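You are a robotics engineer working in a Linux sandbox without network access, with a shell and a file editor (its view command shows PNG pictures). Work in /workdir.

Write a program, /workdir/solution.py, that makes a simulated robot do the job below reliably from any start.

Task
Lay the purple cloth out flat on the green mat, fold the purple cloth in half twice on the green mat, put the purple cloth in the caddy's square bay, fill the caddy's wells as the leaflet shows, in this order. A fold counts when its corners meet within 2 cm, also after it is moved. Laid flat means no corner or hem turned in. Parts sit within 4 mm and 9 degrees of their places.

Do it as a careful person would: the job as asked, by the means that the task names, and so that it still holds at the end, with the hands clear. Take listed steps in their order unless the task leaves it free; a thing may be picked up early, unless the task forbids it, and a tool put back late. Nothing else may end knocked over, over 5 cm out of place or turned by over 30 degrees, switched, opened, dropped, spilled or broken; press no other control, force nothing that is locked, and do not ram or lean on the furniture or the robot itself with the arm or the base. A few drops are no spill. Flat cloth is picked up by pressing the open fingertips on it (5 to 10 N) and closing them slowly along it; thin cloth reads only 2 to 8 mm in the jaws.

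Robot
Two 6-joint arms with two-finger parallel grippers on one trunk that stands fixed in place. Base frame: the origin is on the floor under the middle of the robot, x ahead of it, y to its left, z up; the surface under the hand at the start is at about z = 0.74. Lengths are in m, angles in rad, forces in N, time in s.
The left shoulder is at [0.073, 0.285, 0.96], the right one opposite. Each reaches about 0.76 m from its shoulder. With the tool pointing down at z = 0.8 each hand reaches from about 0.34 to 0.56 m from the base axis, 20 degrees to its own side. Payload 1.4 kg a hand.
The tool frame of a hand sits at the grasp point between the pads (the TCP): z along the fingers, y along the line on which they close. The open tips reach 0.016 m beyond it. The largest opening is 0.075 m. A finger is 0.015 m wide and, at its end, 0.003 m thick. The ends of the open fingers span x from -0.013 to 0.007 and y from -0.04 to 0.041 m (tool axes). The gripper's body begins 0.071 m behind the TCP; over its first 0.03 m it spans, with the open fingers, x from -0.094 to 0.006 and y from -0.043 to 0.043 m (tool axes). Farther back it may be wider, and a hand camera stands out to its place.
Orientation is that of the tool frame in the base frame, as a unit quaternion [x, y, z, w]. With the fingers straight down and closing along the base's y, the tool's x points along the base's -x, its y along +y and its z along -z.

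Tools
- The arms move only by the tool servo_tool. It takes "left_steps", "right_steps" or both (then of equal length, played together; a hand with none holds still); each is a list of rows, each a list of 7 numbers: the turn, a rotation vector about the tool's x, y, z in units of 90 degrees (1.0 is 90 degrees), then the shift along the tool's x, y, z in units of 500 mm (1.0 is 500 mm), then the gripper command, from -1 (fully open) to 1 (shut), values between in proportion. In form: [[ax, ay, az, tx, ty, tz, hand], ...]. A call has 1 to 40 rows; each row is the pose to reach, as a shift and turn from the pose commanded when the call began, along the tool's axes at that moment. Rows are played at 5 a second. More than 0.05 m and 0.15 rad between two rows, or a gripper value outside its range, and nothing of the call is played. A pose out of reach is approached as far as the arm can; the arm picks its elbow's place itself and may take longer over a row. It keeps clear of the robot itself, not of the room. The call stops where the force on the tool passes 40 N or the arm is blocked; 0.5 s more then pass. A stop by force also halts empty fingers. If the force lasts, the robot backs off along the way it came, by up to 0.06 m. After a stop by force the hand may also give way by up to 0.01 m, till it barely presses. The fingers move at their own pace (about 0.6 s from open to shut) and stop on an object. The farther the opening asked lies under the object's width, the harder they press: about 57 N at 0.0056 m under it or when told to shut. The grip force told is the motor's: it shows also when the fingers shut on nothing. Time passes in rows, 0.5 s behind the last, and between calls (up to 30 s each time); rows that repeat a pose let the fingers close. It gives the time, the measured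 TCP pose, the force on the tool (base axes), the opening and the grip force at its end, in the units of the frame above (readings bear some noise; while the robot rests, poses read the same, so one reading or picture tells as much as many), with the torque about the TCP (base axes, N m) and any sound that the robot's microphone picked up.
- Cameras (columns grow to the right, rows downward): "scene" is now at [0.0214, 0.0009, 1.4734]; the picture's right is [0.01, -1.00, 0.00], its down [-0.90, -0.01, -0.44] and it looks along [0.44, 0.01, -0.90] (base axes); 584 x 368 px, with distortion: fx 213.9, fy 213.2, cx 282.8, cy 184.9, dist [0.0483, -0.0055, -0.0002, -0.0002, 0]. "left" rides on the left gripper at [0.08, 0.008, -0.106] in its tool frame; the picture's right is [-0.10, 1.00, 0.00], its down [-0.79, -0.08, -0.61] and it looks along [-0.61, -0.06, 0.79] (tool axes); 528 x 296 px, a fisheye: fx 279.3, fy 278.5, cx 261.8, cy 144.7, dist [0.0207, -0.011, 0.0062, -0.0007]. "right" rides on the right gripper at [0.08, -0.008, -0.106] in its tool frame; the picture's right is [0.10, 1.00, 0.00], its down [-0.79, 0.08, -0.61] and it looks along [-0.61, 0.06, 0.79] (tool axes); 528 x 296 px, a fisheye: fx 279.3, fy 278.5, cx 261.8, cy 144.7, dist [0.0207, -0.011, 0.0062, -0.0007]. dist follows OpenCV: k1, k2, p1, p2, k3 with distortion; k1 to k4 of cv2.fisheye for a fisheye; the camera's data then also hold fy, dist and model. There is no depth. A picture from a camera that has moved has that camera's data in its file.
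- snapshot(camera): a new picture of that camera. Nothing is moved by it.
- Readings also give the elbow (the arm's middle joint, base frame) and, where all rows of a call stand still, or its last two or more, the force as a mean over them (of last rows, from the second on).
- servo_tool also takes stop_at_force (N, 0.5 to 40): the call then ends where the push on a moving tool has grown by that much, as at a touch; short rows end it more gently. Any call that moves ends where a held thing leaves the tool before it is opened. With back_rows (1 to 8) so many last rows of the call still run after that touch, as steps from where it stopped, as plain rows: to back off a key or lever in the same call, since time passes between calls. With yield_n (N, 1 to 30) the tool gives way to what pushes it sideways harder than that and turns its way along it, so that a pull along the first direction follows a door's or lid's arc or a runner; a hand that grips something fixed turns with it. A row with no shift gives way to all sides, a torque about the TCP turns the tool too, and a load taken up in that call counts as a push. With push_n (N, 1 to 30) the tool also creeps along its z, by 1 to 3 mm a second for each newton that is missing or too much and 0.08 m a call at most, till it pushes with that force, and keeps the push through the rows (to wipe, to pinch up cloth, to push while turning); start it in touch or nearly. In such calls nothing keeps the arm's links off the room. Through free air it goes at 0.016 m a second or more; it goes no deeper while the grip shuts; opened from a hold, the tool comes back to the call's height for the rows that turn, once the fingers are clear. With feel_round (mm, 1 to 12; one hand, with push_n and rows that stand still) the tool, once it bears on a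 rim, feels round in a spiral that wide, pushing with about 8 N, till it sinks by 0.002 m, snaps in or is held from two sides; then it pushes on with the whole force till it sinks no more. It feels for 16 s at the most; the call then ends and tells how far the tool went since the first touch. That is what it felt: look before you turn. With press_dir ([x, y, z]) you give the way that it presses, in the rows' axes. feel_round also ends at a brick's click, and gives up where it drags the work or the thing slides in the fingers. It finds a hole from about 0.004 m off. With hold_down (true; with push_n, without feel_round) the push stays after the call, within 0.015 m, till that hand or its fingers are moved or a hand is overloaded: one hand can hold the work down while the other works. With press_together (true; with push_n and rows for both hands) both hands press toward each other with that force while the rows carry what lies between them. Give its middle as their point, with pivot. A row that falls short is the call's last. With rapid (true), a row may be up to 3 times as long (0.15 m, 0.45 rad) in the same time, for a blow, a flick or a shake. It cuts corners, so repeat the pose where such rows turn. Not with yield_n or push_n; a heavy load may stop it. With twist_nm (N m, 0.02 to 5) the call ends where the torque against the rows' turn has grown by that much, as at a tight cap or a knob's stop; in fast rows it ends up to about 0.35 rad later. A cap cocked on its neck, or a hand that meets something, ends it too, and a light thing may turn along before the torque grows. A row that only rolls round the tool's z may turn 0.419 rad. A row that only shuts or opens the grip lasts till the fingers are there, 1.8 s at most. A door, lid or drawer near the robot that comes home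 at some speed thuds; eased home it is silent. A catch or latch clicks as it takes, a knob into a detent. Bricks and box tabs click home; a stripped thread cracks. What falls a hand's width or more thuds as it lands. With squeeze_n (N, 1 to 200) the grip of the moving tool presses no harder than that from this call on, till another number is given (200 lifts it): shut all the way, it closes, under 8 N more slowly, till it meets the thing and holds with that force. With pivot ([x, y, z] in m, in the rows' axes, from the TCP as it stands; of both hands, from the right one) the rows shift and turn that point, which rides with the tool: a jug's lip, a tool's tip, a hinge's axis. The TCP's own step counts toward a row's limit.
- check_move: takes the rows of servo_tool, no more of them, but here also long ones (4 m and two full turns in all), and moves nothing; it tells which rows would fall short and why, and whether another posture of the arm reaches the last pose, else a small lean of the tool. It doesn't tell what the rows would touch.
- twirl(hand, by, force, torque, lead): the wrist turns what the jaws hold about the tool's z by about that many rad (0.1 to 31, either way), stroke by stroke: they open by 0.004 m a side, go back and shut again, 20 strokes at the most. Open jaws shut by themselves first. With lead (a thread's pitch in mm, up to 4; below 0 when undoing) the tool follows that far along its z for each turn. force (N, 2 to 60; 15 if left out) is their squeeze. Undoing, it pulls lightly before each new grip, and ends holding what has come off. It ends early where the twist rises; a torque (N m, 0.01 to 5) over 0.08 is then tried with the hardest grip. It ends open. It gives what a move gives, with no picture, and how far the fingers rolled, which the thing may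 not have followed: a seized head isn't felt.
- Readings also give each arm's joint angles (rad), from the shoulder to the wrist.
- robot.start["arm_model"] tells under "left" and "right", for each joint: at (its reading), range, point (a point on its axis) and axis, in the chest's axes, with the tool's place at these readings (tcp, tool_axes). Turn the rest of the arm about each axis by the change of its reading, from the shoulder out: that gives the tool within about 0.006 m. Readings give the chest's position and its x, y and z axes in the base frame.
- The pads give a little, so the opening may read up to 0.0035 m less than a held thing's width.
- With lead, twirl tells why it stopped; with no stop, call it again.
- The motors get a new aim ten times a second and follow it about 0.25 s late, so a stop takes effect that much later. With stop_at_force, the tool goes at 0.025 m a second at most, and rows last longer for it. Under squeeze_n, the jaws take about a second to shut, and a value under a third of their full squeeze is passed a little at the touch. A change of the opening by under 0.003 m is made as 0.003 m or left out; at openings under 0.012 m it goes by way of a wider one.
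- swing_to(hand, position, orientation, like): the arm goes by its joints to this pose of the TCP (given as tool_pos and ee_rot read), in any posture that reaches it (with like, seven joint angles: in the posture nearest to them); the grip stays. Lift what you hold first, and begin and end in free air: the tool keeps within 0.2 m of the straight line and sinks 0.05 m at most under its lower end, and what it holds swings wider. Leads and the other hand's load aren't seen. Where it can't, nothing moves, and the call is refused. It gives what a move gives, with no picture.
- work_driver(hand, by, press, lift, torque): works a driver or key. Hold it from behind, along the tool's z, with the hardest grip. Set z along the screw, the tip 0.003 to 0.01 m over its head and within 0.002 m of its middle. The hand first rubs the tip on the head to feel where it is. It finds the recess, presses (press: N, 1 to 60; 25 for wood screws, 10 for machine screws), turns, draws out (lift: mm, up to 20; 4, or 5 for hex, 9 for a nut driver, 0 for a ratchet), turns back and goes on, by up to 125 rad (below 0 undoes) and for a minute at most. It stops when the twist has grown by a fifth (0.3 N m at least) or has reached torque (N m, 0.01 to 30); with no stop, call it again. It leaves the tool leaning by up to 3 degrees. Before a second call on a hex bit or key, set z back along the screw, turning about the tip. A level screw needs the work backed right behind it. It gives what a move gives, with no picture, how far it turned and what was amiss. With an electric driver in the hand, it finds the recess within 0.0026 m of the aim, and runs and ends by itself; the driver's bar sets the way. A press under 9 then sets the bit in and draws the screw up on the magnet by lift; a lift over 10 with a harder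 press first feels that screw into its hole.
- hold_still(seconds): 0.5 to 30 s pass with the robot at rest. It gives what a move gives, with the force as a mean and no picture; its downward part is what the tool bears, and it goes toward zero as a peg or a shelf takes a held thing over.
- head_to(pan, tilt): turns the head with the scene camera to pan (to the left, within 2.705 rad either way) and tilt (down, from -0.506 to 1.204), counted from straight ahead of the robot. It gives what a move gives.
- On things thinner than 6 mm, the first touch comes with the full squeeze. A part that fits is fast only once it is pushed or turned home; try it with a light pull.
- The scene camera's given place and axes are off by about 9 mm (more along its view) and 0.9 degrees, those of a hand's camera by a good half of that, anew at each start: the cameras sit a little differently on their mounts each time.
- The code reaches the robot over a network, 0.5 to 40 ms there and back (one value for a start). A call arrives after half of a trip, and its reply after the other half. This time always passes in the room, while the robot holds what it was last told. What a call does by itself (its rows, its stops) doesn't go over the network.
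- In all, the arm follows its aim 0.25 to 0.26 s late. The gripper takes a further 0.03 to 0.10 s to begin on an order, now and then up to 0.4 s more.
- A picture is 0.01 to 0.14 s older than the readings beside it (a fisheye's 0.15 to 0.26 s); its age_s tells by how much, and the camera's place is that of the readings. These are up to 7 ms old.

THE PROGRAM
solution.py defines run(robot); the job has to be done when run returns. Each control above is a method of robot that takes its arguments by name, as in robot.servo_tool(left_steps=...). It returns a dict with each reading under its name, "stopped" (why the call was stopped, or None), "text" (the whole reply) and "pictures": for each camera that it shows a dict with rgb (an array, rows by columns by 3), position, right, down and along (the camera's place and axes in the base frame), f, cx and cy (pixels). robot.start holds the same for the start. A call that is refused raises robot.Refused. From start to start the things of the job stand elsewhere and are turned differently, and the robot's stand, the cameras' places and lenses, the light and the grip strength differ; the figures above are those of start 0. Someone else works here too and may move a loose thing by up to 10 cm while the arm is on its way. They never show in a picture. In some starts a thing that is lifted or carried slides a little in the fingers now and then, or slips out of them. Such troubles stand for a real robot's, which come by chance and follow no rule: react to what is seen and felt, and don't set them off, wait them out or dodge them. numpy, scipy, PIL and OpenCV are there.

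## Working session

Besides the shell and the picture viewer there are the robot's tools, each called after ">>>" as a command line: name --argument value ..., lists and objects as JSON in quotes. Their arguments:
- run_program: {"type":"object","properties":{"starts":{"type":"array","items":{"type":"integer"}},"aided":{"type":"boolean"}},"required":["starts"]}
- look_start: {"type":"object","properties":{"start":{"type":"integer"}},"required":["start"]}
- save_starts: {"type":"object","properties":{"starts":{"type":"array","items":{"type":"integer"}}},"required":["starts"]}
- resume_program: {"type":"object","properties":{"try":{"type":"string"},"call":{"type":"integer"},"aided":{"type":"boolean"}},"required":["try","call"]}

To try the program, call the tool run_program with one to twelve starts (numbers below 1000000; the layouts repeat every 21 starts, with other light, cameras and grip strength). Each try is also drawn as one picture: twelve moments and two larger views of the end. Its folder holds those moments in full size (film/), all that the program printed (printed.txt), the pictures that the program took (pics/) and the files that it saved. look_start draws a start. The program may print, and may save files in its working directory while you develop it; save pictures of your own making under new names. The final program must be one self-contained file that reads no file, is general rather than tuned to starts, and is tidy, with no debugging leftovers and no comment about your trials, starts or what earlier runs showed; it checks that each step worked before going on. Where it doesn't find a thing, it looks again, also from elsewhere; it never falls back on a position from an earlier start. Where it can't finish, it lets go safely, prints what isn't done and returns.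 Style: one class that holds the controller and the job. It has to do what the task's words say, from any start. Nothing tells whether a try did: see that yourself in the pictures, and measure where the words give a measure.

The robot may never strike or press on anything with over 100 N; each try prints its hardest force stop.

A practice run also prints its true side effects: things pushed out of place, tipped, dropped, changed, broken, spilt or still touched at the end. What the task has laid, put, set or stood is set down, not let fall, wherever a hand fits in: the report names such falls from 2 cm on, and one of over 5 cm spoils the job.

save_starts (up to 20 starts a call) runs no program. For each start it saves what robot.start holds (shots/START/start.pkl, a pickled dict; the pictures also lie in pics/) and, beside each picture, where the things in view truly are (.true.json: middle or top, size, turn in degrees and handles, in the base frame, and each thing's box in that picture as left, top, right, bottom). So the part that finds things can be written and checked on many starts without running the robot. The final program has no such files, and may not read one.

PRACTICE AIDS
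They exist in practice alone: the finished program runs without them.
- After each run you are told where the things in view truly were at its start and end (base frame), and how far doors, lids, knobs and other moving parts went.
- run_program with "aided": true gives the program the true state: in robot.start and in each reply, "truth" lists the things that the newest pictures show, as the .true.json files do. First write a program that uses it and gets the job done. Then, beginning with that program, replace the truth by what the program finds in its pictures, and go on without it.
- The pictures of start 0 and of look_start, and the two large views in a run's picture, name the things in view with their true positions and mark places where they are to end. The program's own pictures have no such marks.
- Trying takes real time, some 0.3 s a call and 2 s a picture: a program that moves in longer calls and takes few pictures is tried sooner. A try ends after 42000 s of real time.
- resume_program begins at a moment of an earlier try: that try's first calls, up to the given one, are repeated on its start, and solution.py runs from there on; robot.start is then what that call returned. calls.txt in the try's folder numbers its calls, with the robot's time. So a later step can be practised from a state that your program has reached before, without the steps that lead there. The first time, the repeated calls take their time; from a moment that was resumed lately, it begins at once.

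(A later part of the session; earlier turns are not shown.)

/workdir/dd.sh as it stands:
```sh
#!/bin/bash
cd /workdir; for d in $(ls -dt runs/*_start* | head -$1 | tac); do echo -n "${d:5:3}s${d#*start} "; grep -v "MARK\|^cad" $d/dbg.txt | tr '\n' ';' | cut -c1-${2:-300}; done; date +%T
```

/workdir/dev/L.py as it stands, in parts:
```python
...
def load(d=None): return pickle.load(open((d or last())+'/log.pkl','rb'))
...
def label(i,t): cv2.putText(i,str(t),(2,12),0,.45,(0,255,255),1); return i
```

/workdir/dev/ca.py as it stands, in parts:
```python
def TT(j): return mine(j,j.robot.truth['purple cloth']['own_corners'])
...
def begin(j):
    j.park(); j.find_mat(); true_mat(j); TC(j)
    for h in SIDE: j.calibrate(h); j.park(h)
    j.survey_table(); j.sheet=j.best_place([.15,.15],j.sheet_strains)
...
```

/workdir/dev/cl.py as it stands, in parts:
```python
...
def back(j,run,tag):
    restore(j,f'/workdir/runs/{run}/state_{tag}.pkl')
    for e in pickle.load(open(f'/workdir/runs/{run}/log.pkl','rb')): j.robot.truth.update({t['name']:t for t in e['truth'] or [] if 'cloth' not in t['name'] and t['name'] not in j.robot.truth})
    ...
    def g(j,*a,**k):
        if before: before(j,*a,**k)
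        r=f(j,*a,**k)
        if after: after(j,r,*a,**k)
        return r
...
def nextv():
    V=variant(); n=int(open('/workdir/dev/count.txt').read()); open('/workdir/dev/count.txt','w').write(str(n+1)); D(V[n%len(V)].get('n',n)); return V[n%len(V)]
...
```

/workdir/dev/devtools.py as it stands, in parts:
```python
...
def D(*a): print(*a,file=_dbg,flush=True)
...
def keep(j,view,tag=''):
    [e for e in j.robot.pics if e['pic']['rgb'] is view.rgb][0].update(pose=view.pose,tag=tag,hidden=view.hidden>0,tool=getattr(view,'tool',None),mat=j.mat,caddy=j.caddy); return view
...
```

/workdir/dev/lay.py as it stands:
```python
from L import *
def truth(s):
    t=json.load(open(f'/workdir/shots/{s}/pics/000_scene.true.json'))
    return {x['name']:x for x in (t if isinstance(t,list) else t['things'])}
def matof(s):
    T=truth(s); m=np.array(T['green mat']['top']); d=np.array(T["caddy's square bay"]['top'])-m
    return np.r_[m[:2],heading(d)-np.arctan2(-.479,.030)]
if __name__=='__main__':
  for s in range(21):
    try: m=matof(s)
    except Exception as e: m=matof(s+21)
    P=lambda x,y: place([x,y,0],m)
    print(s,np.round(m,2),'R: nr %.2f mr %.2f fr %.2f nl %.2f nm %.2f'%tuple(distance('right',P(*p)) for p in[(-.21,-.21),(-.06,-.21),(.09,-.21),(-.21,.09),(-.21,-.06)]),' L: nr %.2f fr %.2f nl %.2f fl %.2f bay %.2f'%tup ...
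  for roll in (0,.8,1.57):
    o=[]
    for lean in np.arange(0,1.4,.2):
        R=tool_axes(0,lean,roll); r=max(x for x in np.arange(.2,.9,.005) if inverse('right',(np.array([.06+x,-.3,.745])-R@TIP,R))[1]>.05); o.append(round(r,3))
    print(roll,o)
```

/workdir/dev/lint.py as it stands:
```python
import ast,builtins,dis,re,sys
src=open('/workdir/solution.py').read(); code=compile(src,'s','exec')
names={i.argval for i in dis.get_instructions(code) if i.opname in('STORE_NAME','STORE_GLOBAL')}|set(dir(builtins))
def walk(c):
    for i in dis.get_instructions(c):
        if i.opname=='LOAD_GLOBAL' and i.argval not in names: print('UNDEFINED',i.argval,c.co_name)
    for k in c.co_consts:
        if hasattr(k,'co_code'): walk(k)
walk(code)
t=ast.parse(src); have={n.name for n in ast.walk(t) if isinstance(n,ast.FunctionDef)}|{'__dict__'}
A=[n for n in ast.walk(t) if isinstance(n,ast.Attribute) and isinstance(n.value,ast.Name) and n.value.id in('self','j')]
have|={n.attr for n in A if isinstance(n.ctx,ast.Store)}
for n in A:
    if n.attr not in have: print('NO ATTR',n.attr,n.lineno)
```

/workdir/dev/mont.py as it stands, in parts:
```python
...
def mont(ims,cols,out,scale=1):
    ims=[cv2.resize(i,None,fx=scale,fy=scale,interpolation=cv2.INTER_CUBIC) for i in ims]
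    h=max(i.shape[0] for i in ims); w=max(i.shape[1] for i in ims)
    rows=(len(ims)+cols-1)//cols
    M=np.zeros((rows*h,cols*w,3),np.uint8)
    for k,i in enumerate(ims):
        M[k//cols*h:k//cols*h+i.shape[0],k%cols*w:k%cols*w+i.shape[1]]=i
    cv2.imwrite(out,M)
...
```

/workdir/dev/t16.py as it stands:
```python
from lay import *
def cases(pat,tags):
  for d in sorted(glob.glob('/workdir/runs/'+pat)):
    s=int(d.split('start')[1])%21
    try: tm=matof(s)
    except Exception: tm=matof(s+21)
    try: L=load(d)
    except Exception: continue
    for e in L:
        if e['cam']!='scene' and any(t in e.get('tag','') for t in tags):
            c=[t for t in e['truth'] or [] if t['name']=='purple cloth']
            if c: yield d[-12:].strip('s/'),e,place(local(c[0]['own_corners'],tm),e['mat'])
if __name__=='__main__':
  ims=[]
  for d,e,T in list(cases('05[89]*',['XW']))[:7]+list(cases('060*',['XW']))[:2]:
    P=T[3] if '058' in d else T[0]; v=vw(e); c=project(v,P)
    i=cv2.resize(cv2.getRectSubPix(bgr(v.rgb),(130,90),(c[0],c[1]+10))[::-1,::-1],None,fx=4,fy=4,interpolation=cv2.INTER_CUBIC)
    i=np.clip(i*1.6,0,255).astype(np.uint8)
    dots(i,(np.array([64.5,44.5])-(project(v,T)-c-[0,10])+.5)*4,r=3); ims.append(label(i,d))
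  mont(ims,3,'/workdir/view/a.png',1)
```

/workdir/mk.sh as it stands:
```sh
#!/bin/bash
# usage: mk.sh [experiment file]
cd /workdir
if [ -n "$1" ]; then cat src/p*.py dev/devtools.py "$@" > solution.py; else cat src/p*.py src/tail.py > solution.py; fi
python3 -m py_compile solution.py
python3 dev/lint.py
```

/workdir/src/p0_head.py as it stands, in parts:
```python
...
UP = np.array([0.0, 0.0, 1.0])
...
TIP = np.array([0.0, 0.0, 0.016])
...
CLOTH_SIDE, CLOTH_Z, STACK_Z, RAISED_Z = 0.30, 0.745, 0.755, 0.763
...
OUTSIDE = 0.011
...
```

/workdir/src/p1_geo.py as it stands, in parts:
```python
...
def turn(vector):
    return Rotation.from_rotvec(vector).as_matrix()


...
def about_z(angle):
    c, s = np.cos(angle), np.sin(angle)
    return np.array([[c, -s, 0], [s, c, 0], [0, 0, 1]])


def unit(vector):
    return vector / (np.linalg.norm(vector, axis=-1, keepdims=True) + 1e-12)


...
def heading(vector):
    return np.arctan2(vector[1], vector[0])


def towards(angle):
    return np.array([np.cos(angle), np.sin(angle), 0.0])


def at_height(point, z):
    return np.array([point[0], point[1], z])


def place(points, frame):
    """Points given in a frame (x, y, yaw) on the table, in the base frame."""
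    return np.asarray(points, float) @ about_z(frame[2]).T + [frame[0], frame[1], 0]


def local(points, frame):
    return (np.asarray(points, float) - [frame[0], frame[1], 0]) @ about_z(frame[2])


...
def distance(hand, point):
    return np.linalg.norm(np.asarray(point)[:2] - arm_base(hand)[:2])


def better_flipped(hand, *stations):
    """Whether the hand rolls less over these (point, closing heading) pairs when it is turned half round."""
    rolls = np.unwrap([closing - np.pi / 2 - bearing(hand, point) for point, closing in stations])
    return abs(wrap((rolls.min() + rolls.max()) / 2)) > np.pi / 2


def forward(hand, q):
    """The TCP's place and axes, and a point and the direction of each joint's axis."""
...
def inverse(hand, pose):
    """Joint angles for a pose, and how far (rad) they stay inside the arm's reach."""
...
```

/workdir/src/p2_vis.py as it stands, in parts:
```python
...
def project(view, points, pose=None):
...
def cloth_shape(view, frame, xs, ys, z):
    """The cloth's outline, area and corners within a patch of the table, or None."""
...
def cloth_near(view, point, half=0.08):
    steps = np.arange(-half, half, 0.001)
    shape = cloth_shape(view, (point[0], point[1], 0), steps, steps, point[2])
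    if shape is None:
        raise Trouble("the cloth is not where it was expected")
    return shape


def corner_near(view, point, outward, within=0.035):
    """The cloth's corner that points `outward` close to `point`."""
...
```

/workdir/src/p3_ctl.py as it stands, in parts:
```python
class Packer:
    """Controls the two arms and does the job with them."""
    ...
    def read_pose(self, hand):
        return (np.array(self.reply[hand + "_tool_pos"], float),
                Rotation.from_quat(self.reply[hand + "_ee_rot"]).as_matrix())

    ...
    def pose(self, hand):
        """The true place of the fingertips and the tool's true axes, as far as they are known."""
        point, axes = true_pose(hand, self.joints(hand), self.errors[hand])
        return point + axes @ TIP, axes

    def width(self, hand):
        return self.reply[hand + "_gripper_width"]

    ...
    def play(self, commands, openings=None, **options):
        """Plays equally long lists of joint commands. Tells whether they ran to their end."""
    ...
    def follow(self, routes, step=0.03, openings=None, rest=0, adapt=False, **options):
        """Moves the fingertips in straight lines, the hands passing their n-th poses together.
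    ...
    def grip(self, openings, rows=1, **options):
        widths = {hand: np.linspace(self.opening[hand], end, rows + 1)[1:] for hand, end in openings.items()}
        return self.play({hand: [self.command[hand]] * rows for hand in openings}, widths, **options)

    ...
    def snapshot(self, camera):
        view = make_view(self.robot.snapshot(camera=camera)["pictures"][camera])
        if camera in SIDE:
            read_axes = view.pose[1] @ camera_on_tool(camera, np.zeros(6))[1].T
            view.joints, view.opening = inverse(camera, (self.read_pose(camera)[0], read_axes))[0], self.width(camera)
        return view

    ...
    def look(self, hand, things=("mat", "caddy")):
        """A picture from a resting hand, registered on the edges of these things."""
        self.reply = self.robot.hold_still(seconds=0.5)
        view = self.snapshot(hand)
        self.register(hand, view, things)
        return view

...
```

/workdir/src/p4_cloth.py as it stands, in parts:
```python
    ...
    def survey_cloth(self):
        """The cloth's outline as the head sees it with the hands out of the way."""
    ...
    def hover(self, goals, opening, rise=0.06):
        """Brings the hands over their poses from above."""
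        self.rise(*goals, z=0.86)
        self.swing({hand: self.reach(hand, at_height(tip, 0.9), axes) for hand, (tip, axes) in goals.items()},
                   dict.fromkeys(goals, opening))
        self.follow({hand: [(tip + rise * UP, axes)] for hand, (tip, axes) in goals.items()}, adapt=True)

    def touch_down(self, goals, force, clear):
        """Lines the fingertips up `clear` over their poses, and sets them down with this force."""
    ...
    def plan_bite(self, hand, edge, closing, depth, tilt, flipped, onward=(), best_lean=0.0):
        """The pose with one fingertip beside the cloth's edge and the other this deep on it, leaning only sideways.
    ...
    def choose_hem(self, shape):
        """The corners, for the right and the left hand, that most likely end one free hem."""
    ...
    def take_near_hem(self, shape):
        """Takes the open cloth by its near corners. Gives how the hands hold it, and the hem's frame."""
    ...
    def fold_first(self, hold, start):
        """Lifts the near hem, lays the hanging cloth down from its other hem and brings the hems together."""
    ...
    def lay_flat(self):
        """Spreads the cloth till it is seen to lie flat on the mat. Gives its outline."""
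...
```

View /workdir/view/a.png

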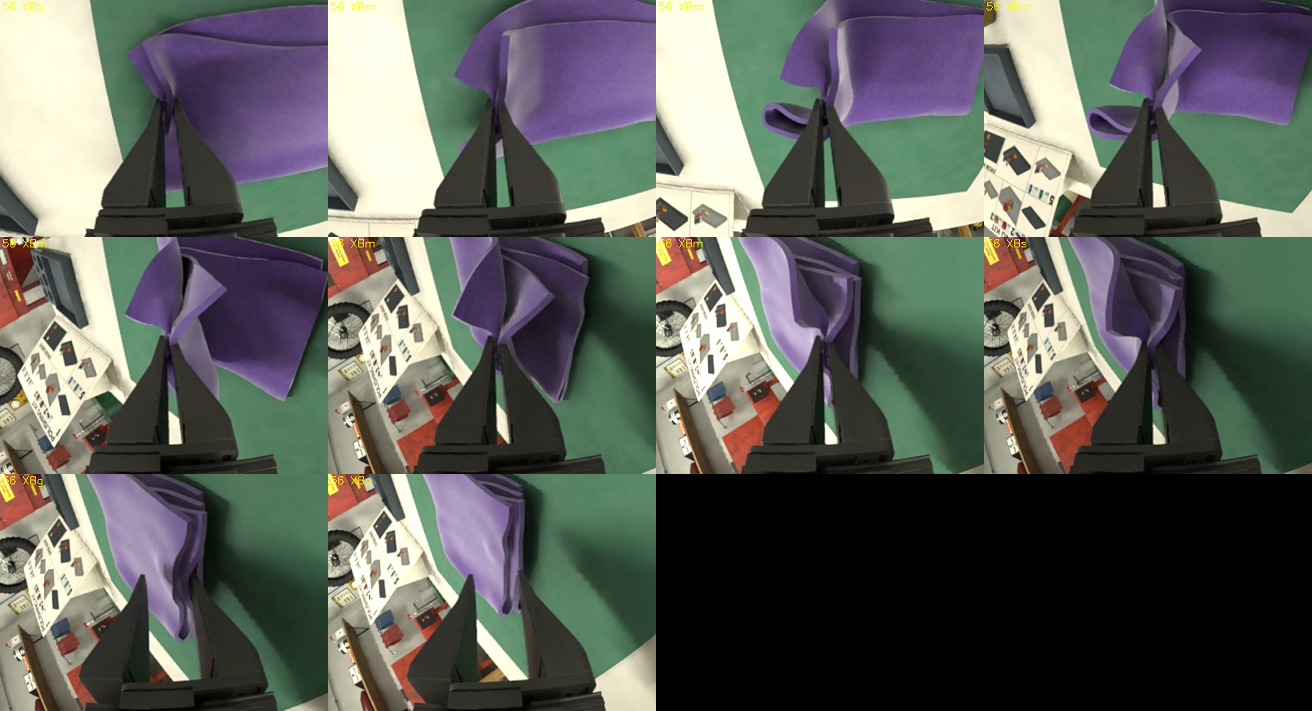

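```bash
cd /workdir && ls -la dev/e*.py | awk '{print $5,$8,$9}' | tr '\n' ';' | sed 's/dev\///g'; echo; ls *.md *.txt dev/*.md dev/*.txt 2>/dev/null; grep -l "push_n" dev/e*.py | tr '\n' ' '; echo; grep -h "^def " dev/e{9,10,11,12,13,14,15,16,20,21,22,23,24,25,26,27,28,29}.py | sort | uniq | tr '\n' ' ' | cut -c1-1500
```

```text
1675 16:42 e1.py;1772 21:33 e10.py;821 21:32 e11.py;1851 21:38 e12.py;458 21:43 e13.py;1126 21:46 e14.py;1225 21:51 e15.py;671 21:56 e16.py;1162 16:45 e2.py;685 22:02 e20.py;737 22:11 e21.py;1095 22:23 e22.py;2670 22:38 e23.py;1694 22:48 e24.py;1914 04:10 e25.py;753 23:05 e26.py;177 23:21 e27.py;1322 23:25 e28.py;1615 23:37 e29.py;435 17:08 e3.py;1593 00:32 e30.py;1001 01:45 e31.py;2946 04:55 e32.py;1035 03:09 e33.py;1567 03:24 e34.py;1018 03:45 e35.py;1264 04:28 e36.py;976 17:55 e4.py;857 08:24 e40.py;740 08:43 e41.py;412 08:53 e42.py;1407 09:39 e43.py;1490 12:51 e44.py;1404 14:37 e45.py;437 16:32 e46.py;714 13:01 e47.py;1477 12:25 e48.py;862 13:45 e49.py;1001 21:10 e5.py;803 14:51 e50.py;1074 15:09 e51.py;1767 15:16 e52.py;1064 15:51 e53.py;472 16:13 e54.py;752 17:08 e55.py;777 21:14 e6.py;1165 21:18 e7.py;1198 21:22 e8.py;1116 21:23 e9.py;811 11:07 ed.py;2034 17:00 em.py;
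dev/count.txt
dev/old_p4_cloth.txt
dev/p4_with_tugs.py.txt
dev/run.txt
dev/variant.txt

def experiment(j): def fold2(self,shape,v): def row(j,h,q): 
```

```bash
cd /workdir && cat dev/e23.py | cut -c1-220 | head -24; echo ....; cat dev/e29.py | cut -c1-200 | head -14; echo ....; cat dev/e32.py | cut -c1-200 | head -14; grep -A1 "    def " dev/p4_with_tugs.py.txt | grep -i -B1 "tug\|pinch" | cut -c1-170
```

```text
hook('pinch',after=lambda j,r,g,*a: [rep(j,h,' pinched') for h in g])
def fold2(self,shape,v):
        hand = "left"
        strip, _, seen = cloth_box(shape, self.mat[2])
        closing = strip[2] - np.pi / 2
        flipped = better_flipped(hand, (seen[1], closing), (seen[0], closing))
        ends = []
        for corner, side in ((seen[0], -1), (seen[1], 1)):
            tip = at_height(corner, MAT_Z)
            self.hover({hand: (tip, self.steady_axes(hand, tip, jaw_axes(closing, 0, 0, flipped)))}, 0.045, 0.07)
            ends.append(corner_near(self.look(hand), at_height(corner, 0.747), towards(strip[2] + side * 0.75 * np.pi)).point)
        way = unit(ends[0] - ends[1]); closing, across = heading(way), np.cross(UP, way)
        edge=at_height(ends[1]+v['o']*across,MAT_Z)
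        R=self.steady_axes(hand,edge+.02*way,jaw_axes(closing,v['tilt'],0,flipped),.03); y=R[:,1]*np.sign(R[:,1]@way); w=(v['depth']+.007)/(y@way)
        tip=edge-.007*way+y*w/2
        self.follow({hand:[(tip+.035*UP,R)]},openings={hand:w},adapt=True); self.follow({hand:[(tip+.015*UP,R)]},.01); self.settle({hand:tip+.015*UP},.002)
        self.follow({hand:[(tip,R)]},.01); self.press([hand],7); rep(self,hand,' down')
        p,A,_=forward(hand,self.command[hand]); K=np.linspace(0,1,6)[1:]
        self.play({hand:[inverse(hand,(p+k*(y*w/2*[v['stay'],v['stay'],-1]),A))[0] for k in K]},{hand:w*(1-K)}); rep(self,hand,' bit')
        start = self.pose(hand)[0]; inset=(start-edge)@way; D(' inset %.3f'%inset,mm(self,ends))
        end = at_height(ends[0] + ((start - ends[1]) @ across) * across - (inset+v['out']) * way, 0.768)
        P=[(start + (end - start) * (1 - np.cos(a)) / 2 + v['h'] * np.sin(a) * UP, jaw_axes(closing, np.interp(a,[0,1.5,3.2],[v['tilt'],v['end'],v['end']]), 0, flipped)) for a in np.linspace(0, np.pi, 13)[1:]]
        self.carry({hand:P[:6]}); keep(self,self.scene(),'Xtop'); tc(self,'top'); self.carry({hand:P[6:]})
        self.settle({hand: end}, 0.002, 2); keep(self,self.look(hand),'Xend'); tc(self,'end'); rep(self,hand)
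....
def experiment(j):
    back(j,nextv(),'laid')
    for tilt,depth,sl in [(0,.02,1),(.35,.02,1),(.35,.027,1),(.35,.02,0),(0,.02,0),(.6,.02,1),(0,.033,0),(0,.015,1)]*2:
        c=j.sheet[2]; X=towards(c); Y=towards(c+np.pi/2); j.scene(); T=mine(j,j.robot.truth['purple cloth']['own_corners']); C={'right':T[0],'left':T[1]}
        G={};S={};W={};F={}
        for h,s in SIDE.items():
            F[h]=better_flipped(h,(C[h],c)); e=at_height(C[h]-s*.013*Y,MAT_Z); R=j.steady_axes(h,e+.01*X,jaw_axes(c,tilt,0,F[h])); jaw=R[:,1]*(depth+.007)/(R[:,1]@X)
            G[h]=(e-.007*X+jaw/2*[1,1,np.sign(jaw[2])]-Y*(jaw@Y)/2,R); S[h]=jaw/2*[sl,sl,-np.sign(jaw[2])]; W[h]=np.linalg.norm(jaw)
        if j.pose('left')[0][2]>.9: j.hover(G,.03)
        j.follow({h:[(G[h][0]+.035*UP,G[h][1])] for h in SIDE},openings=W)
        Packer.pinch(j,G,slides=S); P={h:j.pose(h)[0] for h in SIDE}
        j.follow({h:[(at_height(P[h]+.02*X,.81),jaw_axes(c,.4,0,F[h]))] for h in SIDE},adapt=True)
        j.look('left',False); T=mine(j,j.robot.truth['purple cloth']['own_corners']); A={h:(round(1e3*j.width(h),1),round(1e3*(T[int(h=='left')]-j.pose(h)[0])@j.pose(h)[1][:,2])) for h in SIDE}
        E={h:at_height(C[h]-s*.013*Y+depth*X,.753) for h,s in SIDE.items()}
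....
def experiment(j):
    j.park(); j.find_mat()
    for h in SIDE: j.calibrate(h); j.park(h)
    j.survey_table(); j.sheet=j.choose_sheet()
    s=j.survey_cloth(); j.spread(j.choose_hem(s))
    def T():
        P=mine(j,j.robot.truth['purple cloth']['own_corners']); return {'right':P[0],'left':P[1]}
    s=j.survey_cloth(); keep(j,s.view,'Xlaid'); D('laid %d'%j.lies_flat(s),'hem',round(1e3*np.linalg.norm(T()['left']-T()['right']))); mark(j,'laid')
    V=[(.022,0,0),(.022,1,0),(.022,1,.15)]; out=[]; rng=np.random.default_rng()
    for k in np.r_[rng.permutation(3),rng.permutation(3),rng.permutation(3)]:
        depth,fo,tilt=V[k]; lat=.013
        c=T(); hem=hem_frame(c); y=hem[2]; fl={h:better_flipped(h,(c[h],y)) for h in SIDE}
        if not out: home=hem
        B=lambda:{h:j.plan_bite(h,place([0,-lat*sd,0],(*c[h][:2],y)),y,depth,tilt,fl[h]) for h,sd in SIDE.items()}
--
    def tug(self, hand, edge, closing, shift):
        """Pinches up the layer on top just inside its edge, and shifts it."""
--
    def match_corner(self, hand, goal, facing, side):
        """Tugs the top layer's near corner on this side till it lies over `goal`. Gives its place."""
--
    def lift_layers(self, hand, route, edge, closing, depth):
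        """Lifts the pinched layers along `route`, and lays them back if one of them stays on the mat."""
```

```bash
cd /workdir && cat > dev/e56.py <<'E'
def shot(j,h,tag):
    v=j.snapshot(h); v.hidden=np.zeros(1); keep(j,v,'XB'+tag)
def bite2(j,h,goal,closing,stages,force,show):
    j.touch_down({h:goal},force,.018)
    tip,axes=j.pose(h); s=np.sign(axes[:,1]@towards(closing)); w=j.width(h); pinned=tip+s*w/2*axes[:,1]
    point,A,_=forward(h,j.command[h]); pivot=point+A@(TIP+[0,s*w/2,0])
    if show: shot(j,h,'0')
    for plan in stages if show else [sum(stages,[])]:
        C=[]
        for gap,dt,lead,dz in plan:
            R=turn(dt*towards(closing-np.pi/2))@A; C.append(inverse(h,(pivot-R@(TIP+[0,s*gap/2e3,0])+lead/1e3*towards(closing)+dz/1e3*UP,R))[0])
        j.play({h:C},{h:[p[0]/1e3 for p in plan]},squeeze_n=200)
        if show: shot(j,h,'%d F%.0f'%(gap,j.reply[h+'_force'][2]))
    return pinned
def plain(dep,lead): return [[(g,0,lead,0) for g in list(np.linspace(dep+11,0,2+(dep+11)//7))+[0]]]
def one(j,end,name,show=0,lat=.062):
    dep,tilt,force,stages=BITES[name]; dep/=1e3
    h='left'; T=TT(j); up,lo,ot=((0,3,2),(1,2,3))[end]; way=unit((T[ot]-T[lo])*[1,1,0]); c=heading(way); far=np.cross(way,UP)*(1-2*end)
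    ins=(T[up]-T[lo])@way; edge=at_height(T[lo],.747)+lat*far+min(ins*.6,0)*way; fl=better_flipped(h,(edge,c)); g=j.plan_bite(h,edge,c,dep,tilt,fl)[0]
    if j.pose(h)[0][2]>.85 or np.linalg.norm(j.pose(h)[0]-edge)>.15: j.hover({h:g},dep+OUTSIDE,rise=.08); j.look(h)
    else: j.follow({h:[(g[0]+.035*UP,g[1])]},openings={h:dep+OUTSIDE})
    p=bite2(j,h,g,c,stages,force,show); w=j.width(h); R=turn((.7-tilt)*towards(c-np.pi/2))@g[1]
    j.follow({h:[(p+.06*UP+.02*way,g[1])],},.02,adapt=True); shot(j,h,name+' up'); U=TT(j); t=j.pose(h)[0]; zs=1e3*(U[[up,lo]]-t)[:,2]
    j.follow({h:[(p+.012*UP-.004*way,R)]},.02,adapt=True); w2=j.width(h); t=j.pose(h)[0]
    j.grip({h:.025},2); j.follow({h:[(t+.035*UP-.025*way,R)]},.02,adapt=True); j.snapshot(h); U=TT(j)
    D(name,'i%.0f w%.1f/%.1f z%.0f/%.0f h%.0f/%.0f'%(1e3*ins,1e3*w,1e3*w2,*zs,*(1e3*(t-U[[up,lo]])@way)))
BITES=dict(
 P=(29,.1,7,plain(29,21)), Q=(34,.22,7,plain(34,21)),
 F=(32,.18,7,[[(43,0,12,0),(37,0,12,0),(31,0,12,0),(25,0,12,0),(25,0,12,0)],[(25,-.14,6,0),(25,-.28,3,0),(25,-.42,3,0),(22,-.56,3,0),(22,-.68,3,0)],[(17,-.56,3,0),(13,-.42,3,0)],[(7,-.28,3,0),(0,-.14,3,0),(0,-.14,3,0)]]),
 R=(32,.15,7,[[(43,0,15,0),(37,0,15,0),(31,.03,15,0),(25,.08,15,0)],[(19,.16,15,0),(14,.28,15,0)],[(10,.42,15,0),(6,.55,15,0),(0,.55,15,0),(0,.55,15,0)]]))
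def experiment(j):
    V=nextv(); back(j,*V['at']); j.snapshot('scene')
    for e,n,show in V['do']: one(j,e,n,show)
E
echo "[dict(at=('137_start56',109),do=[(0,'F',1),(0,'F',1),(0,'R',1)])]" > dev/variant.txt; ./mk.sh dev/cl.py dev/pa.py dev/ca.py dev/e56.py
cat > dev/t58.py <<'E'
from t16 import *
ims=[]
for d,e,T in cases(sys.argv[1],sys.argv[2].split(',')):
    i=np.clip(bgr(e['pic']['rgb'])*1.5,0,255).astype(np.uint8); ims.append(label(np.ascontiguousarray(i[:190,160:370]),e['tag'][2:10]))
mont(ims,int(sys.argv[3]),'/workdir/view/a.png',1)
E
```

```text
(no output)
```

>>> resume_program --try "137_start56" --call 109 --aided true

```text
start 56: the program ran to its end; ended at 277 s after 79 calls; force stops 0; side effects: none; picture: runs/139_start56/film.png
truly, at the start (base frame, m): purple cloth middle [0.511, 0.047, 0.749], its own corners [[0.604, -0.008, 0.762], [0.332, 0.086, 0.766], [0.388, 0.079, 0.748], [0.678, 0.085, 0.743]], 43% lying open; green mat top [0.557, 0.338, 0.741], turned -89.0 degrees; caddy's square bay top [0.596, -0.14, 0.745], turned -89.0 degrees; wax tin middle [0.418, -0.08, 0.76], turned -17.0 degrees; chrome paste tin middle [0.442, -0.241, 0.76], turned 85.0 degrees; alloy polish bottle middle [0.447, -0.323, 0.782], turned -72.0 degrees; touch-up paint bottle middle [0.341, -0.212, 0.77], turned 87.0 degrees; visor spray bottle middle [0.353, -0.359, 0.785], turned 80.0 degrees; saddle soap bottle middle [0.401, -0.165, 0.78], turned -20.0 degrees; spoke brush middle [0.331, -0.023, 0.777], turned 53.0 degrees; caddy middle [0.597, -0.201, 0.755], turned -89.0 degrees
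truly, at the end (base frame, m):
```

```bash
cd /workdir && ./dd.sh 1 1200; cd dev; python3 t58.py '139_*' XB 6
```

```text
139s56 6;F i12 w0.0/0.0 z-56/-64 h21/29;F i9 w2.9/2.5 z-10/-64 h25/27;!65 3l held thing left too l:joint 4 at its en;R i2 w6.8/4.3 z21/23 h21/25;
17:28:31
```

View /workdir/view/a.png

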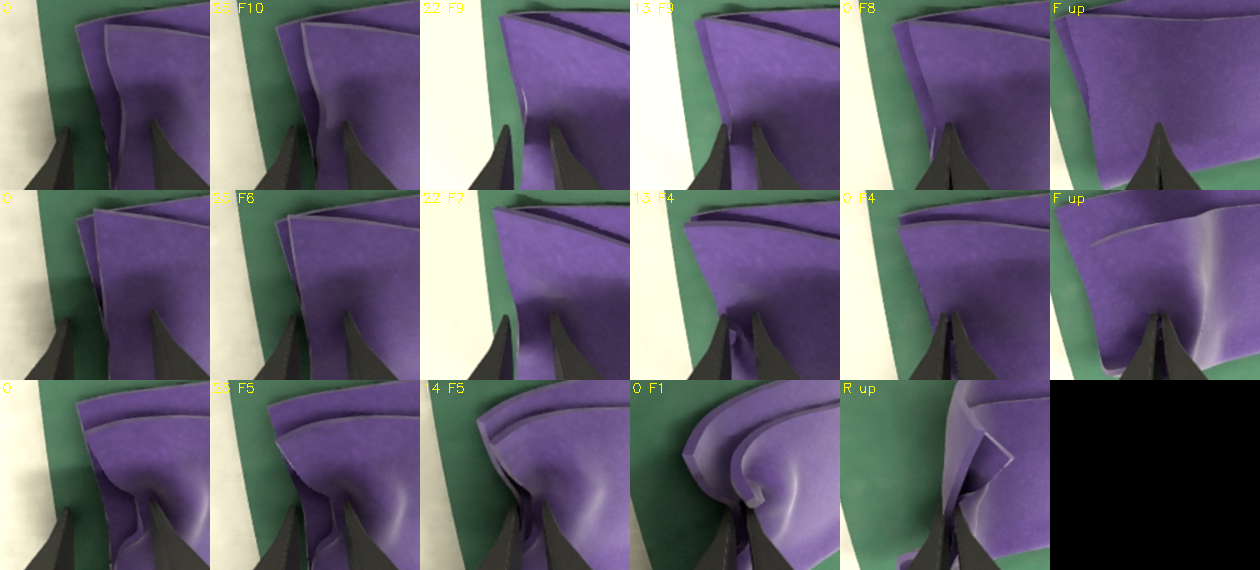

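```bash
cd /workdir && grep -n "def cloth_near" -A32 src/p2_vis.py
```

```text
249:def cloth_near(view, point, half=0.08):
250-    steps = np.arange(-half, half, 0.001)
251-    shape = cloth_shape(view, (point[0], point[1], 0), steps, steps, point[2])
252-    if shape is None:
253-        raise Trouble("the cloth is not where it was expected")
254-    return shape
255-
256-
257-def corner_near(view, point, outward, within=0.035):
258-    """The cloth's corner that points `outward` close to `point`."""
259-    costs = [(np.linalg.norm(corner.point - point) + 0.3 * corner.share, corner)
260-             for corner in cloth_near(view, point).corners
261-             if corner.outward @ outward > 0.6 and np.linalg.norm(corner.point - point) < within]
262-    if not costs:
263-        raise Trouble("a corner of the cloth is not where it was expected")
264-    return min(costs, key=lambda entry: entry[0])[1]
265-
266-
267-def outer_corner(view, point, facing, side):
268-    """The near corner, on this side, of a box round all the layers that end close to `point`."""
269-    edge = local(cloth_near(view, point, 0.04).edge, (0, 0, facing))
270-    return place([np.percentile(edge[:, 0], 5), np.percentile(edge[:, 1], 50 + 45 * side), point[2]], (0, 0, facing))
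271-
272-
273-def corner_at(corner, z):
274-    """The corner moved along its line of sight to another height."""
275-    ray = corner.point - corner.eye
276-    return corner._replace(point=corner.eye + ray * (z - corner.eye[2]) / ray[2])
277-
278-
279-def cloth_box(shape, yaw):
280-    """The smallest box round the cloth: its frame, its sides, and the cloth's own corners in it.
281-
```

```bash
cd /workdir && cat > dev/e56.py <<'E'
def shot(j,h,tag):
    v=j.snapshot(h); v.hidden=np.zeros(1); keep(j,v,'XB'+tag)
def bite2(j,h,goal,closing,stages,force,gain,show):
    j.touch_down({h:goal},force,.018)
    tip,axes=j.pose(h); s=np.sign(axes[:,1]@towards(closing)); w=j.width(h); pinned=tip+s*w/2*axes[:,1]; F=j.reply[h+'_force'][2]
    point,A,_=forward(h,j.command[h]); pivot=point+A@(TIP+[0,s*w/2,0]); extra=0; sink=(j.read_pose(h)[0]-point)[2]
    if show: shot(j,h,'0')
    for plan in stages if show or gain else [sum(stages,[])]:
        C=[]
        for gap,dt,lead,dz in plan:
            R=turn(dt*towards(closing-np.pi/2))@A; C.append(inverse(h,(pivot-R@(TIP+[0,s*gap/2e3,0])+(extra+lead/1e3)*towards(closing)+dz/1e3*UP,R))[0])
        j.play({h:C},{h:[p[0]/1e3 for p in plan]},squeeze_n=200)
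        t,a=j.pose(h); drift=(t+s*j.width(h)/2*a[:,1]-pinned)@towards(closing); extra-=gain*drift
        if show: shot(j,h,'%d F%.0f'%(gap,j.reply[h+'_force'][2]))
    return pinned,dict(F=F,sink=1e3*sink,drift=1e3*drift,t0=s*axes[2,1],t1=s*a[2,1],lean=axes[2,0])
def plain(dep,lead): return [[(g,0,lead,0) for g in list(np.linspace(dep+11,0,2+(dep+11)//7))+[0]]]
def one(j,end,name,show=0,lat=.062):
    dep,tilt,force,gain,stages=BITES[name]; dep/=1e3
    h='left'; T=TT(j); up,lo,ot=((0,3,2),(1,2,3))[end]; way=unit((T[ot]-T[lo])*[1,1,0]); c=heading(way); far=np.cross(way,UP)*(1-2*end)
    ins=(T[up]-T[lo])@way; edge=at_height(T[lo],.745)+lat*far; fl=better_flipped(h,(edge,c)); g=j.plan_bite(h,edge,c,dep,tilt,fl)[0]
    if j.pose(h)[0][2]>.85 or np.linalg.norm(j.pose(h)[0]-edge)>.15: j.hover({h:g},.075,rise=.05)
    else: j.follow({h:[(g[0]+.05*UP,g[1])]},openings={h:.075})
    E=local(cloth_near(j.look(h),edge,.035).edge,(*edge[:2],c)); off=np.percentile(E[np.abs(E[:,1])<.008,0],20); edge=edge+off*way; g=j.plan_bite(h,edge,c,dep,tilt,fl)[0]; j.grip({h:dep+OUTSIDE})
    p,info=bite2(j,h,g,c,stages,force,gain,show); w=j.width(h); R=turn((.35-tilt)*towards(c-np.pi/2))@g[1]
    j.follow({h:[(p+.07*UP+.03*way,g[1])],},.02,adapt=True); shot(j,h,name+' up'); U=TT(j); t=j.pose(h)[0]; zs=1e3*(U[[up,lo]]-t)[:,2]
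    j.follow({h:[(p+.04*UP+.008*way,R),(p+.008*UP-.004*way,R)]},.02,adapt=True); w2=j.width(h); t=j.pose(h)[0]
    j.follow({h:[(t-.012*way,R)]},openings={h:.03}); j.follow({h:[(t+.004*UP-.03*way,R),(t+.04*UP-.03*way,R)]},.02,adapt=True); j.snapshot(h); U=TT(j)
    d=1e3*((p-T[[up,lo]])-(t-U[[up,lo]]))@way
    D({k:round(float(v),2) if k!='n' else v for k,v in dict(n=name,end=end,ins=1e3*ins,off=1e3*off,w=1e3*w,w2=1e3*w2,zA=zs[0],zD=zs[1],dA=d[0],dD=d[1],**info).items()})
BITES=dict(
 P=(29,.1,7,0,plain(29,21)), Q=(34,.22,7,0,plain(34,21)),
 S=(32,.15,7,1.5,[[(43,0,12,0),(39,0,12,0)],[(35,0,12,0)],[(29,0,12,0)],[(23,0,12,0),(17,0,12,0)],[(11,0,12,0),(5,0,12,0),(0,0,12,0),(0,0,12,0)]]),
 R=(32,.12,7,0,[[(43,0,15,0),(37,0,15,0),(31,.03,15,0),(25,.08,15,0)],[(19,.16,15,0),(14,.26,15,0)],[(8,.33,15,0),(0,.33,15,0),(0,.33,15,0)]]))
def experiment(j):
    if j.reply['t']>1:
        V=nextv(); back(j,*V['at']); j.snapshot('scene'); todo=V['do']
    else:
        begin(j); j.fold_first(*j.take_near_hem(j.lay_flat())); j.survey_cloth(); rng=np.random.default_rng(int(1e4*j.mat[0]))
        todo=[(k%2,n,0) for k,n in enumerate(np.r_[rng.permutation(list(BITES)),rng.permutation(list(BITES))])]
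    for e,n,show in todo: one(j,e,str(n),show)
E
echo "[dict(at=('137_start56',109),do=[(0,'S',1),(1,'R',1)])]" > dev/variant.txt; ./mk.sh dev/cl.py dev/pa.py dev/ca.py dev/e56.py
```

```text
(no output)
```

>>> resume_program --try "137_start56" --call 109 --aided true

```text
start 56: the program ran to its end; ended at 259 s after 64 calls; force stops 0; side effects: none; picture: runs/140_start56/film.png
truly, at the start (base frame, m): purple cloth middle [0.511, 0.047, 0.749], its own corners [[0.604, -0.008, 0.762], [0.332, 0.086, 0.766], [0.388, 0.079, 0.748], [0.678, 0.085, 0.743]], 43% lying open; green mat top [0.557, 0.338, 0.741], turned -89.0 degrees; caddy's square bay top [0.596, -0.14, 0.745], turned -89.0 degrees; wax tin middle [0.418, -0.08, 0.76], turned -17.0 degrees; chrome paste tin middle [0.442, -0.241, 0.76], turned 85.0 degrees; alloy polish bottle middle [0.447, -0.323, 0.782], turned -72.0 degrees; touch-up paint bottle middle [0.341, -0.212, 0.77], turned 87.0 degrees; visor spray bottle middle [0.353, -0.359, 0.785], turned 80.0 degrees; saddle soap bottle middle [0.401, -0.165, 0.78], turned -20.0 degrees; spoke brush middle [0.331, -0.023, 0.777], turned 53.0 degrees; caddy middle [0.597, -0.201, 0.755], turned -89.0 degrees
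truly, at the end (base frame, m):
```

```bash
cd /workdir && ./dd.sh 1 1200; cd dev; python3 t58.py '140_*' XB 7
```

```text
140s56 7;!24 2l held thing left too;{'n': 'S', 'end': 0.0, 'ins': 12.13, 'off': 7.46, 'w': 4.0, 'w2': 4.0, 'zA': 15.85, 'zD': 13.85, 'dA': 3.02, 'dD': 10.62, 'F': 7.3, 'sink': 25.87, 'drift': -3.57, 't0': 0.15, 't1': 0.07, 'lean': 0.0};{'n': 'R', 'end': 1.0, 'ins': -1.33, 'off': 2.71, 'w': 9.4, 'w2': 9.0, 'zA': 15.03, 'zD': 6.03, 'dA': 6.09, 'dD': 4.76, 'F': 8.0, 'sink': 19.64, 'drift': 5.08, 't0': 0.12, 't1': 0.4, 'lean': 0.01};
17:35:05
```

View /workdir/view/a.png

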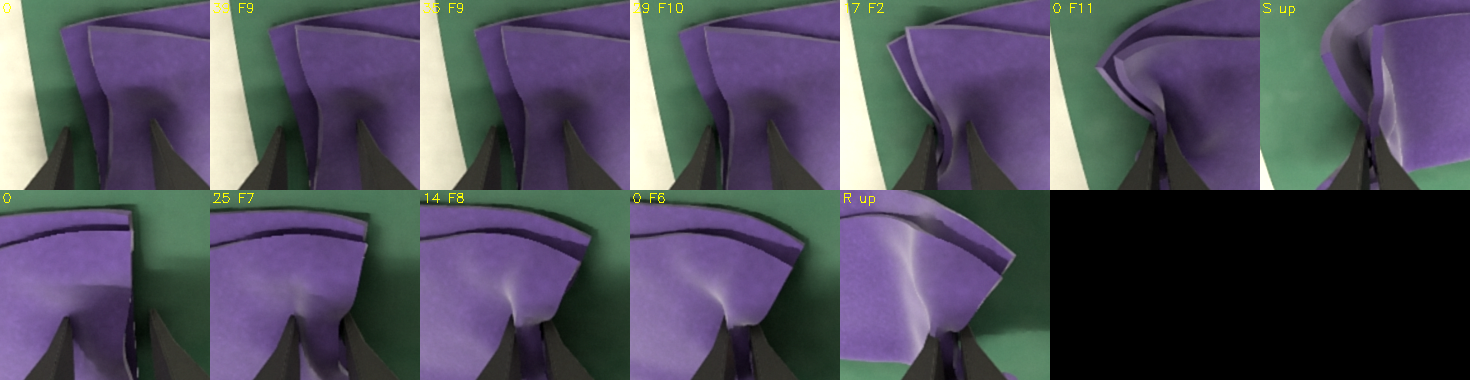

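```bash
cd /workdir/dev && cat > t62.py <<'E'
from t16 import *
ims=[]
for d,e,T in list(cases(sys.argv[1],sys.argv[2].split(',')))[slice(*eval(sys.argv[3]))]:
    i=np.clip(bgr(e['pic']['rgb'])*1.3,0,255).astype(np.uint8).copy(); v=vw(e)
    for n,p in zip('ABCD',project(v,T)): cv2.putText(i,n,tuple(np.clip(p,-99,999).astype(int).tolist()),0,.5,(0,255,255))
    ims.append(label(i,d[-2:]+' '+e['tag'][:8]+e['tag'][-5:]))
mont(ims,int(sys.argv[4]),'/workdir/view/a.png',float(sys.argv[5]))
E
python3 t62.py '137_start59' inspect_corner,scoop,nip 0,12 4 .65
```

```text
(no output)
```

View /workdir/view/a.png

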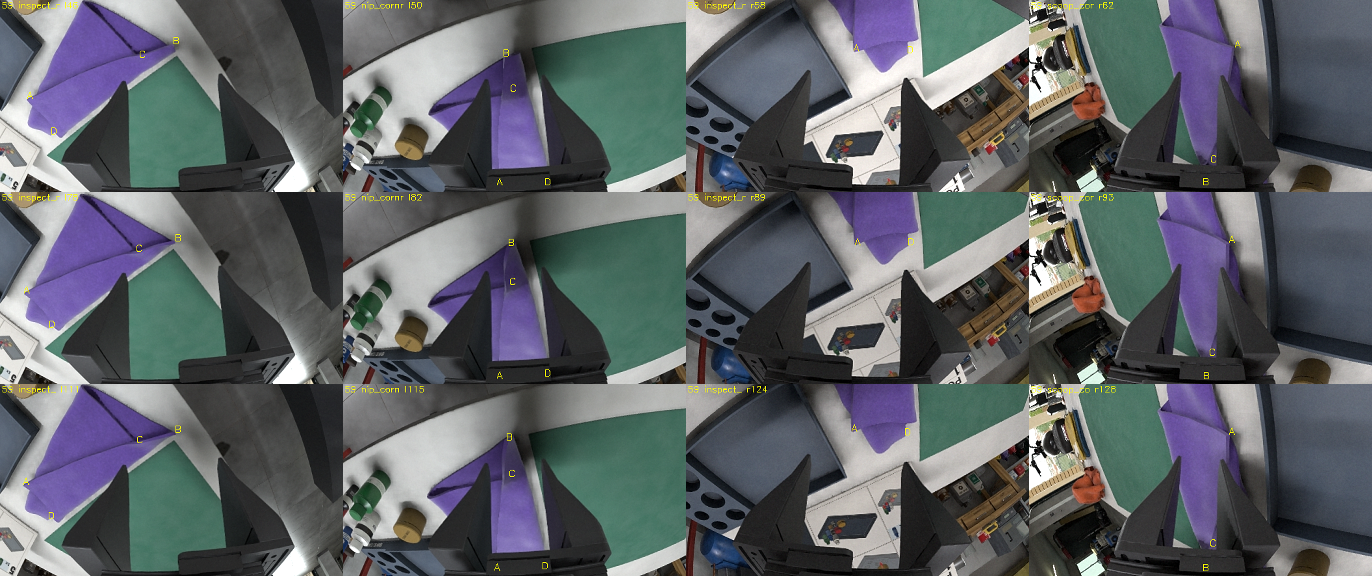

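```bash
cd /workdir/dev && cat > t63.py <<'E'
from t16 import *
from t20 import Fake
for d in sorted(glob.glob('/workdir/runs/'+sys.argv[1])):
    s=int(d.split('start')[1])%21
    try: tm=matof(s)
    except Exception: tm=matof(s+21)
    L=load(d); e=[e for e in L if e.get('tag','').startswith('Xc')][0]; j=Packer(Fake); j.mat=e['mat']
    tr=lambda e: place(local([t for t in e['truth'] if t['name']=='purple cloth'][0]['own_corners'],tm),e['mat'])
    v=vw(e); sh=cloth_shape(v,e['mat'],np.arange(-0.36,0.36,0.002),np.arange(-0.72,0.4,0.002),CLOTH_Z); H=j.choose_hem(sh); T=tr(e)
    f=lambda p,q:'%.0f/%.0f/%.0f'%tuple(1e3*(local(p,j.mat)-local(q,j.mat)))
    o=[f(H['right'].point,T[0]),'sh%.2f'%H['right'].share]
    r=[e for e in L if e.get('tag','').startswith('inspect_corner r')][0]; v=vw(r); T2=tr(r)
    o+=['moved',f(T2[0],T[0]),'hand',f(corner_near(v,H['right'].point,H['right'].outward).point,T2[0]),[f(c.point,T2[0])+':%.2f:%.1f'%(c.share,c.outward@H['right'].outward) for c in cloth_near(v,H['right'].point).corners if np.linalg.norm(c.point-T2[0])<.07]]
    print(d[-11:],*o)
E
python3 t63.py '137_start*'; python3 t63.py '119_start59'
```

```text
137_start54 -3/3/1 sh0.38 moved -8/-1/1 hand 0/2/-0 ['0/2/-0:0.28:1.0', '35/20/-0:0.48:1.0']
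137_start55 -1/3/1 sh0.34 moved -7/-1/0 hand -0/1/1 ['-0/1/1:0.27:1.0', '30/20/1:0.48:0.9']
137_start56 -1/6/1 sh0.41 moved -1/0/0 hand 1/2/1 ['1/2/1:0.29:1.0', '-44/6/1:0.48:1.0']
137_start57 -13/4/1 sh0.43 moved 0/0/0 hand -2/1/1 ['-2/1/1:0.30:0.9', '-50/4/1:0.48:1.0', '54/25/1:0.48:0.9', '27/19/1:0.49:1.0']
137_start59 -4/3/1 sh0.42 moved 0/0/0 hand -1/1/1 ['-1/1/1:0.30:1.0', '24/17/1:0.48:1.0']
137_start61 1/4/1 sh0.34 moved -11/-1/1 hand 2/3/0 ['2/3/0:0.28:1.0']
137_start62 -2/1/1 sh0.36 moved -7/-1/1 hand -0/2/0 ['-0/2/0:0.28:1.0']
137_start63 0/5/1 sh0.36 moved -10/-1/0 hand 2/3/1 ['2/3/1:0.28:1.0']
137_start66 -15/5/1 sh0.45 moved 0/0/0 hand 1/3/1 ['1/3/1:0.28:0.8', '52/26/1:0.48:0.9']
137_start68 -4/3/1 sh0.38 moved -2/-1/1 hand 2/1/0 ['2/1/0:0.28:1.0', '25/18/0:0.49:1.0']
137_start70 0/5/1 sh0.35 moved -3/-0/0 hand -1/1/1 ['-1/1/1:0.29:1.0', '-43/7/1:0.47:0.9']
137_start72 -0/3/1 sh0.34 moved -6/0/1 hand 1/2/0 ['1/2/0:0.28:1.0']
119_start59 -8/3/1 sh0.44 moved 0/0/0 hand 1/2/1 ['1/2/1:0.30:0.9', '50/23/1:0.48:1.0', '26/18/1:0.49:1.0']
```

```bash
cd /workdir/dev && cat > t64.py <<'E'
from t16 import *
from t20 import Fake
for d,e,T in cases(sys.argv[1],['scoop']):
    if e['n']>70: continue
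    m=e['mat']; p,R=e['tool']; tip=p+R@TIP; Z=about_z(-m[2])
    print(d,'tip-A',np.round(1e3*Z@(tip-T[0])),'z',np.round(Z@R[:,2],2),'y',np.round(Z@R[:,1],2),'xz %.2f'%R[2,0],'d%.2f'%distance('right',T[0]))
E
python3 t64.py '137_*'; python3 t64.py '11[89]_start59'; sed -n 60,72p ../runs/137_start59/calls.txt | tr '\n' ' '
```

```text
137_start54 tip-A [ 1.  5. 48.] z [-0.05  0.53 -0.85] y [-0.09  0.84  0.53] xz -0.01 d0.45
137_start55 tip-A [-15.   4.  45.] z [ 0.23  0.6  -0.77] y [0.29 0.71 0.64] xz 0.01 d0.48
137_start56 tip-A [-10.   3.  51.] z [ 0.37  0.54 -0.76] y [0.27 0.71 0.64] xz -0.11 d0.62
137_start57 tip-A [-14.   6.  54.] z [ 0.23  0.6  -0.77] y [0.27 0.71 0.64] xz -0.00 d0.61
137_start59 tip-A [-13.   5.  52.] z [ 0.23  0.59 -0.77] y [-0.29 -0.72 -0.63] xz -0.01 d0.61
137_start61 tip-A [-12.   7.  51.] z [ 0.57  0.28 -0.77] y [0.32 0.79 0.52] xz -0.37 d0.63
137_start62 tip-A [-13.   4.  50.] z [ 0.38  0.53 -0.76] y [0.3  0.7  0.65] xz -0.11 d0.55
137_start63 tip-A [-5.  4. 50.] z [ 0.08  0.64 -0.76] y [0.09 0.76 0.65] xz -0.00 d0.46
137_start66 tip-A [-11.   6.  52.] z [ 0.29  0.69 -0.66] y [0.25 0.61 0.75] xz -0.00 d0.63
137_start68 tip-A [-8.  4. 51.] z [ 0.47  0.36 -0.81] y [0.31 0.79 0.53] xz -0.26 d0.62
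137_start70 tip-A [-18.   3.  43.] z [ 0.26  0.7  -0.67] y [0.25 0.62 0.74] xz 0.02 d0.61
137_start72 tip-A [-16.   5.  46.] z [ 0.49  0.47 -0.74] y [0.29 0.71 0.64] xz -0.22 d0.61
118_start59 tip-A [-14.   4.  51.] z [ 0.23  0.59 -0.77] y [-0.29 -0.71 -0.64] xz -0.01 d0.61
119_start59 tip-A [-14.   4.  52.] z [ 0.23  0.59 -0.77] y [-0.29 -0.72 -0.64] xz -0.00 d0.61
60 110.3 s servo_tool 61 111.3 s hold_still 62 111.3 s snapshot 63 112.6 s servo_tool 64 113.3 s servo_tool 65 116.9 s servo_tool 66 128.1 s servo_tool 67 129.0 s servo_tool 68 130.5 s servo_tool 69 137.4 s servo_tool 70 138.2 s servo_tool 71 139.3 s servo_tool 72 140.8 s servo_tool 
```

```bash
cd /workdir && for r in 119_start59 137_start57; do sed -n 60,70p runs/$r/calls.txt | tr '\n' ' ' | sed 's/servo_tool//g'; echo; done; python3 - <<'E'
import numpy as np
np.set_printoptions(precision=3,suppress=True,linewidth=200)
for r in ('119_start59','137_start59'):
    L=np.load(f'/workdir/runs/{r}/lag.npy'); L=L[L[:,0]<0]; k=np.where(L[:,-1]<.83)[0][0]
    for x in L[k:k+6]: print(int(x[1]),x[8:14],'lag',(1e3*(x[2:8]-x[8:14])).round(),'F',x[14:17],x[17:])
    print()
E
```

```text
60 106.6 s  61 107.6 s hold_still 62 107.6 s snapshot 63 109.0 s  64 109.7 s  65 113.2 s  66 115.3 s  67 117.5 s  68 119.9 s  69 122.6 s  70 125.5 s  
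60 106.7 s hold_still 61 106.7 s snapshot 62 108.2 s  63 108.9 s  64 109.6 s  65 113.4 s  66 115.5 s  67 117.7 s  68 120.1 s  69 123.1 s  70 126.0 s  
4 [ 0.553  0.812  1.532  0.147  1.239 -1.925] lag [ 0. 18.  2. -7.  4. -4.] F [-0.7 -1.1  2.2] [0.553 0.022 0.828]
3 [ 0.55   0.881  1.546  0.07   1.237 -1.925] lag [ -6.  17.   5. -10.  -9.  -4.] F [-1.4 -0.3  0.8] [0.554 0.021 0.796]
1 [ 0.548  0.887  1.52   0.093  1.237 -1.925] lag [-5. 13. -8.  5. -9. -5.] F [-3.7 -1.2  0.4] [0.557 0.021 0.798]
15 [ 0.585  0.991  1.347  0.133  1.255 -1.899] lag [  2.  18. -18.  17.   7.   8.] F [-5.2 -3.2  1.8] [0.572 0.053 0.794]
4 [ 0.585  0.993  1.339  0.145  1.26  -1.897] lag [  2.  16. -10.   5.   2.   6.] F [-0.7 -0.8  0.7] [0.573 0.053 0.795]
8 [ 0.663  1.094  0.677  0.916  1.468 -1.745] lag [  3. -14.  -2.   4.  11.  11.] F [ 4.5  3.7 -0.3] [0.565 0.062 0.876]

4 [ 0.553  0.815  1.522  0.159  1.236 -1.923] lag [ -3.   8.  26. -29.  -7.  -4.] F [-0.7  0.7  2. ] [0.554 0.023 0.828]
3 [ 0.546  0.874  1.559  0.072  1.23  -1.93 ] lag [ -3.  15.  15. -24.  -7.  -6.] F [-1.1  0.3  1.4] [0.551 0.019 0.795]
1 [ 0.55   0.876  1.534  0.093  1.23  -1.929] lag [ -5.  18. -11.   4.  -5.  -4.] F [-4.3 -2.9  2. ] [0.553 0.022 0.799]
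15 [ 0.581  0.986  1.363  0.126  1.253 -1.904] lag [  6.  15. -18.  15.   6.   9.] F [-3.1 -2.3  1. ] [0.571 0.051 0.793]
4 [ 0.583  0.988  1.353  0.14   1.255 -1.897] lag [ 4. 13. -8.  1.  4.  2.] F [-1.8 -1.4  0.2] [0.571 0.051 0.792]
1 [ 0.583  0.988  1.353  0.141  1.255 -1.897] lag [ 4. 13. -8. -0.  4.  2.] F [-1.5 -1.7  0.8] [0.571 0.051 0.793]
```

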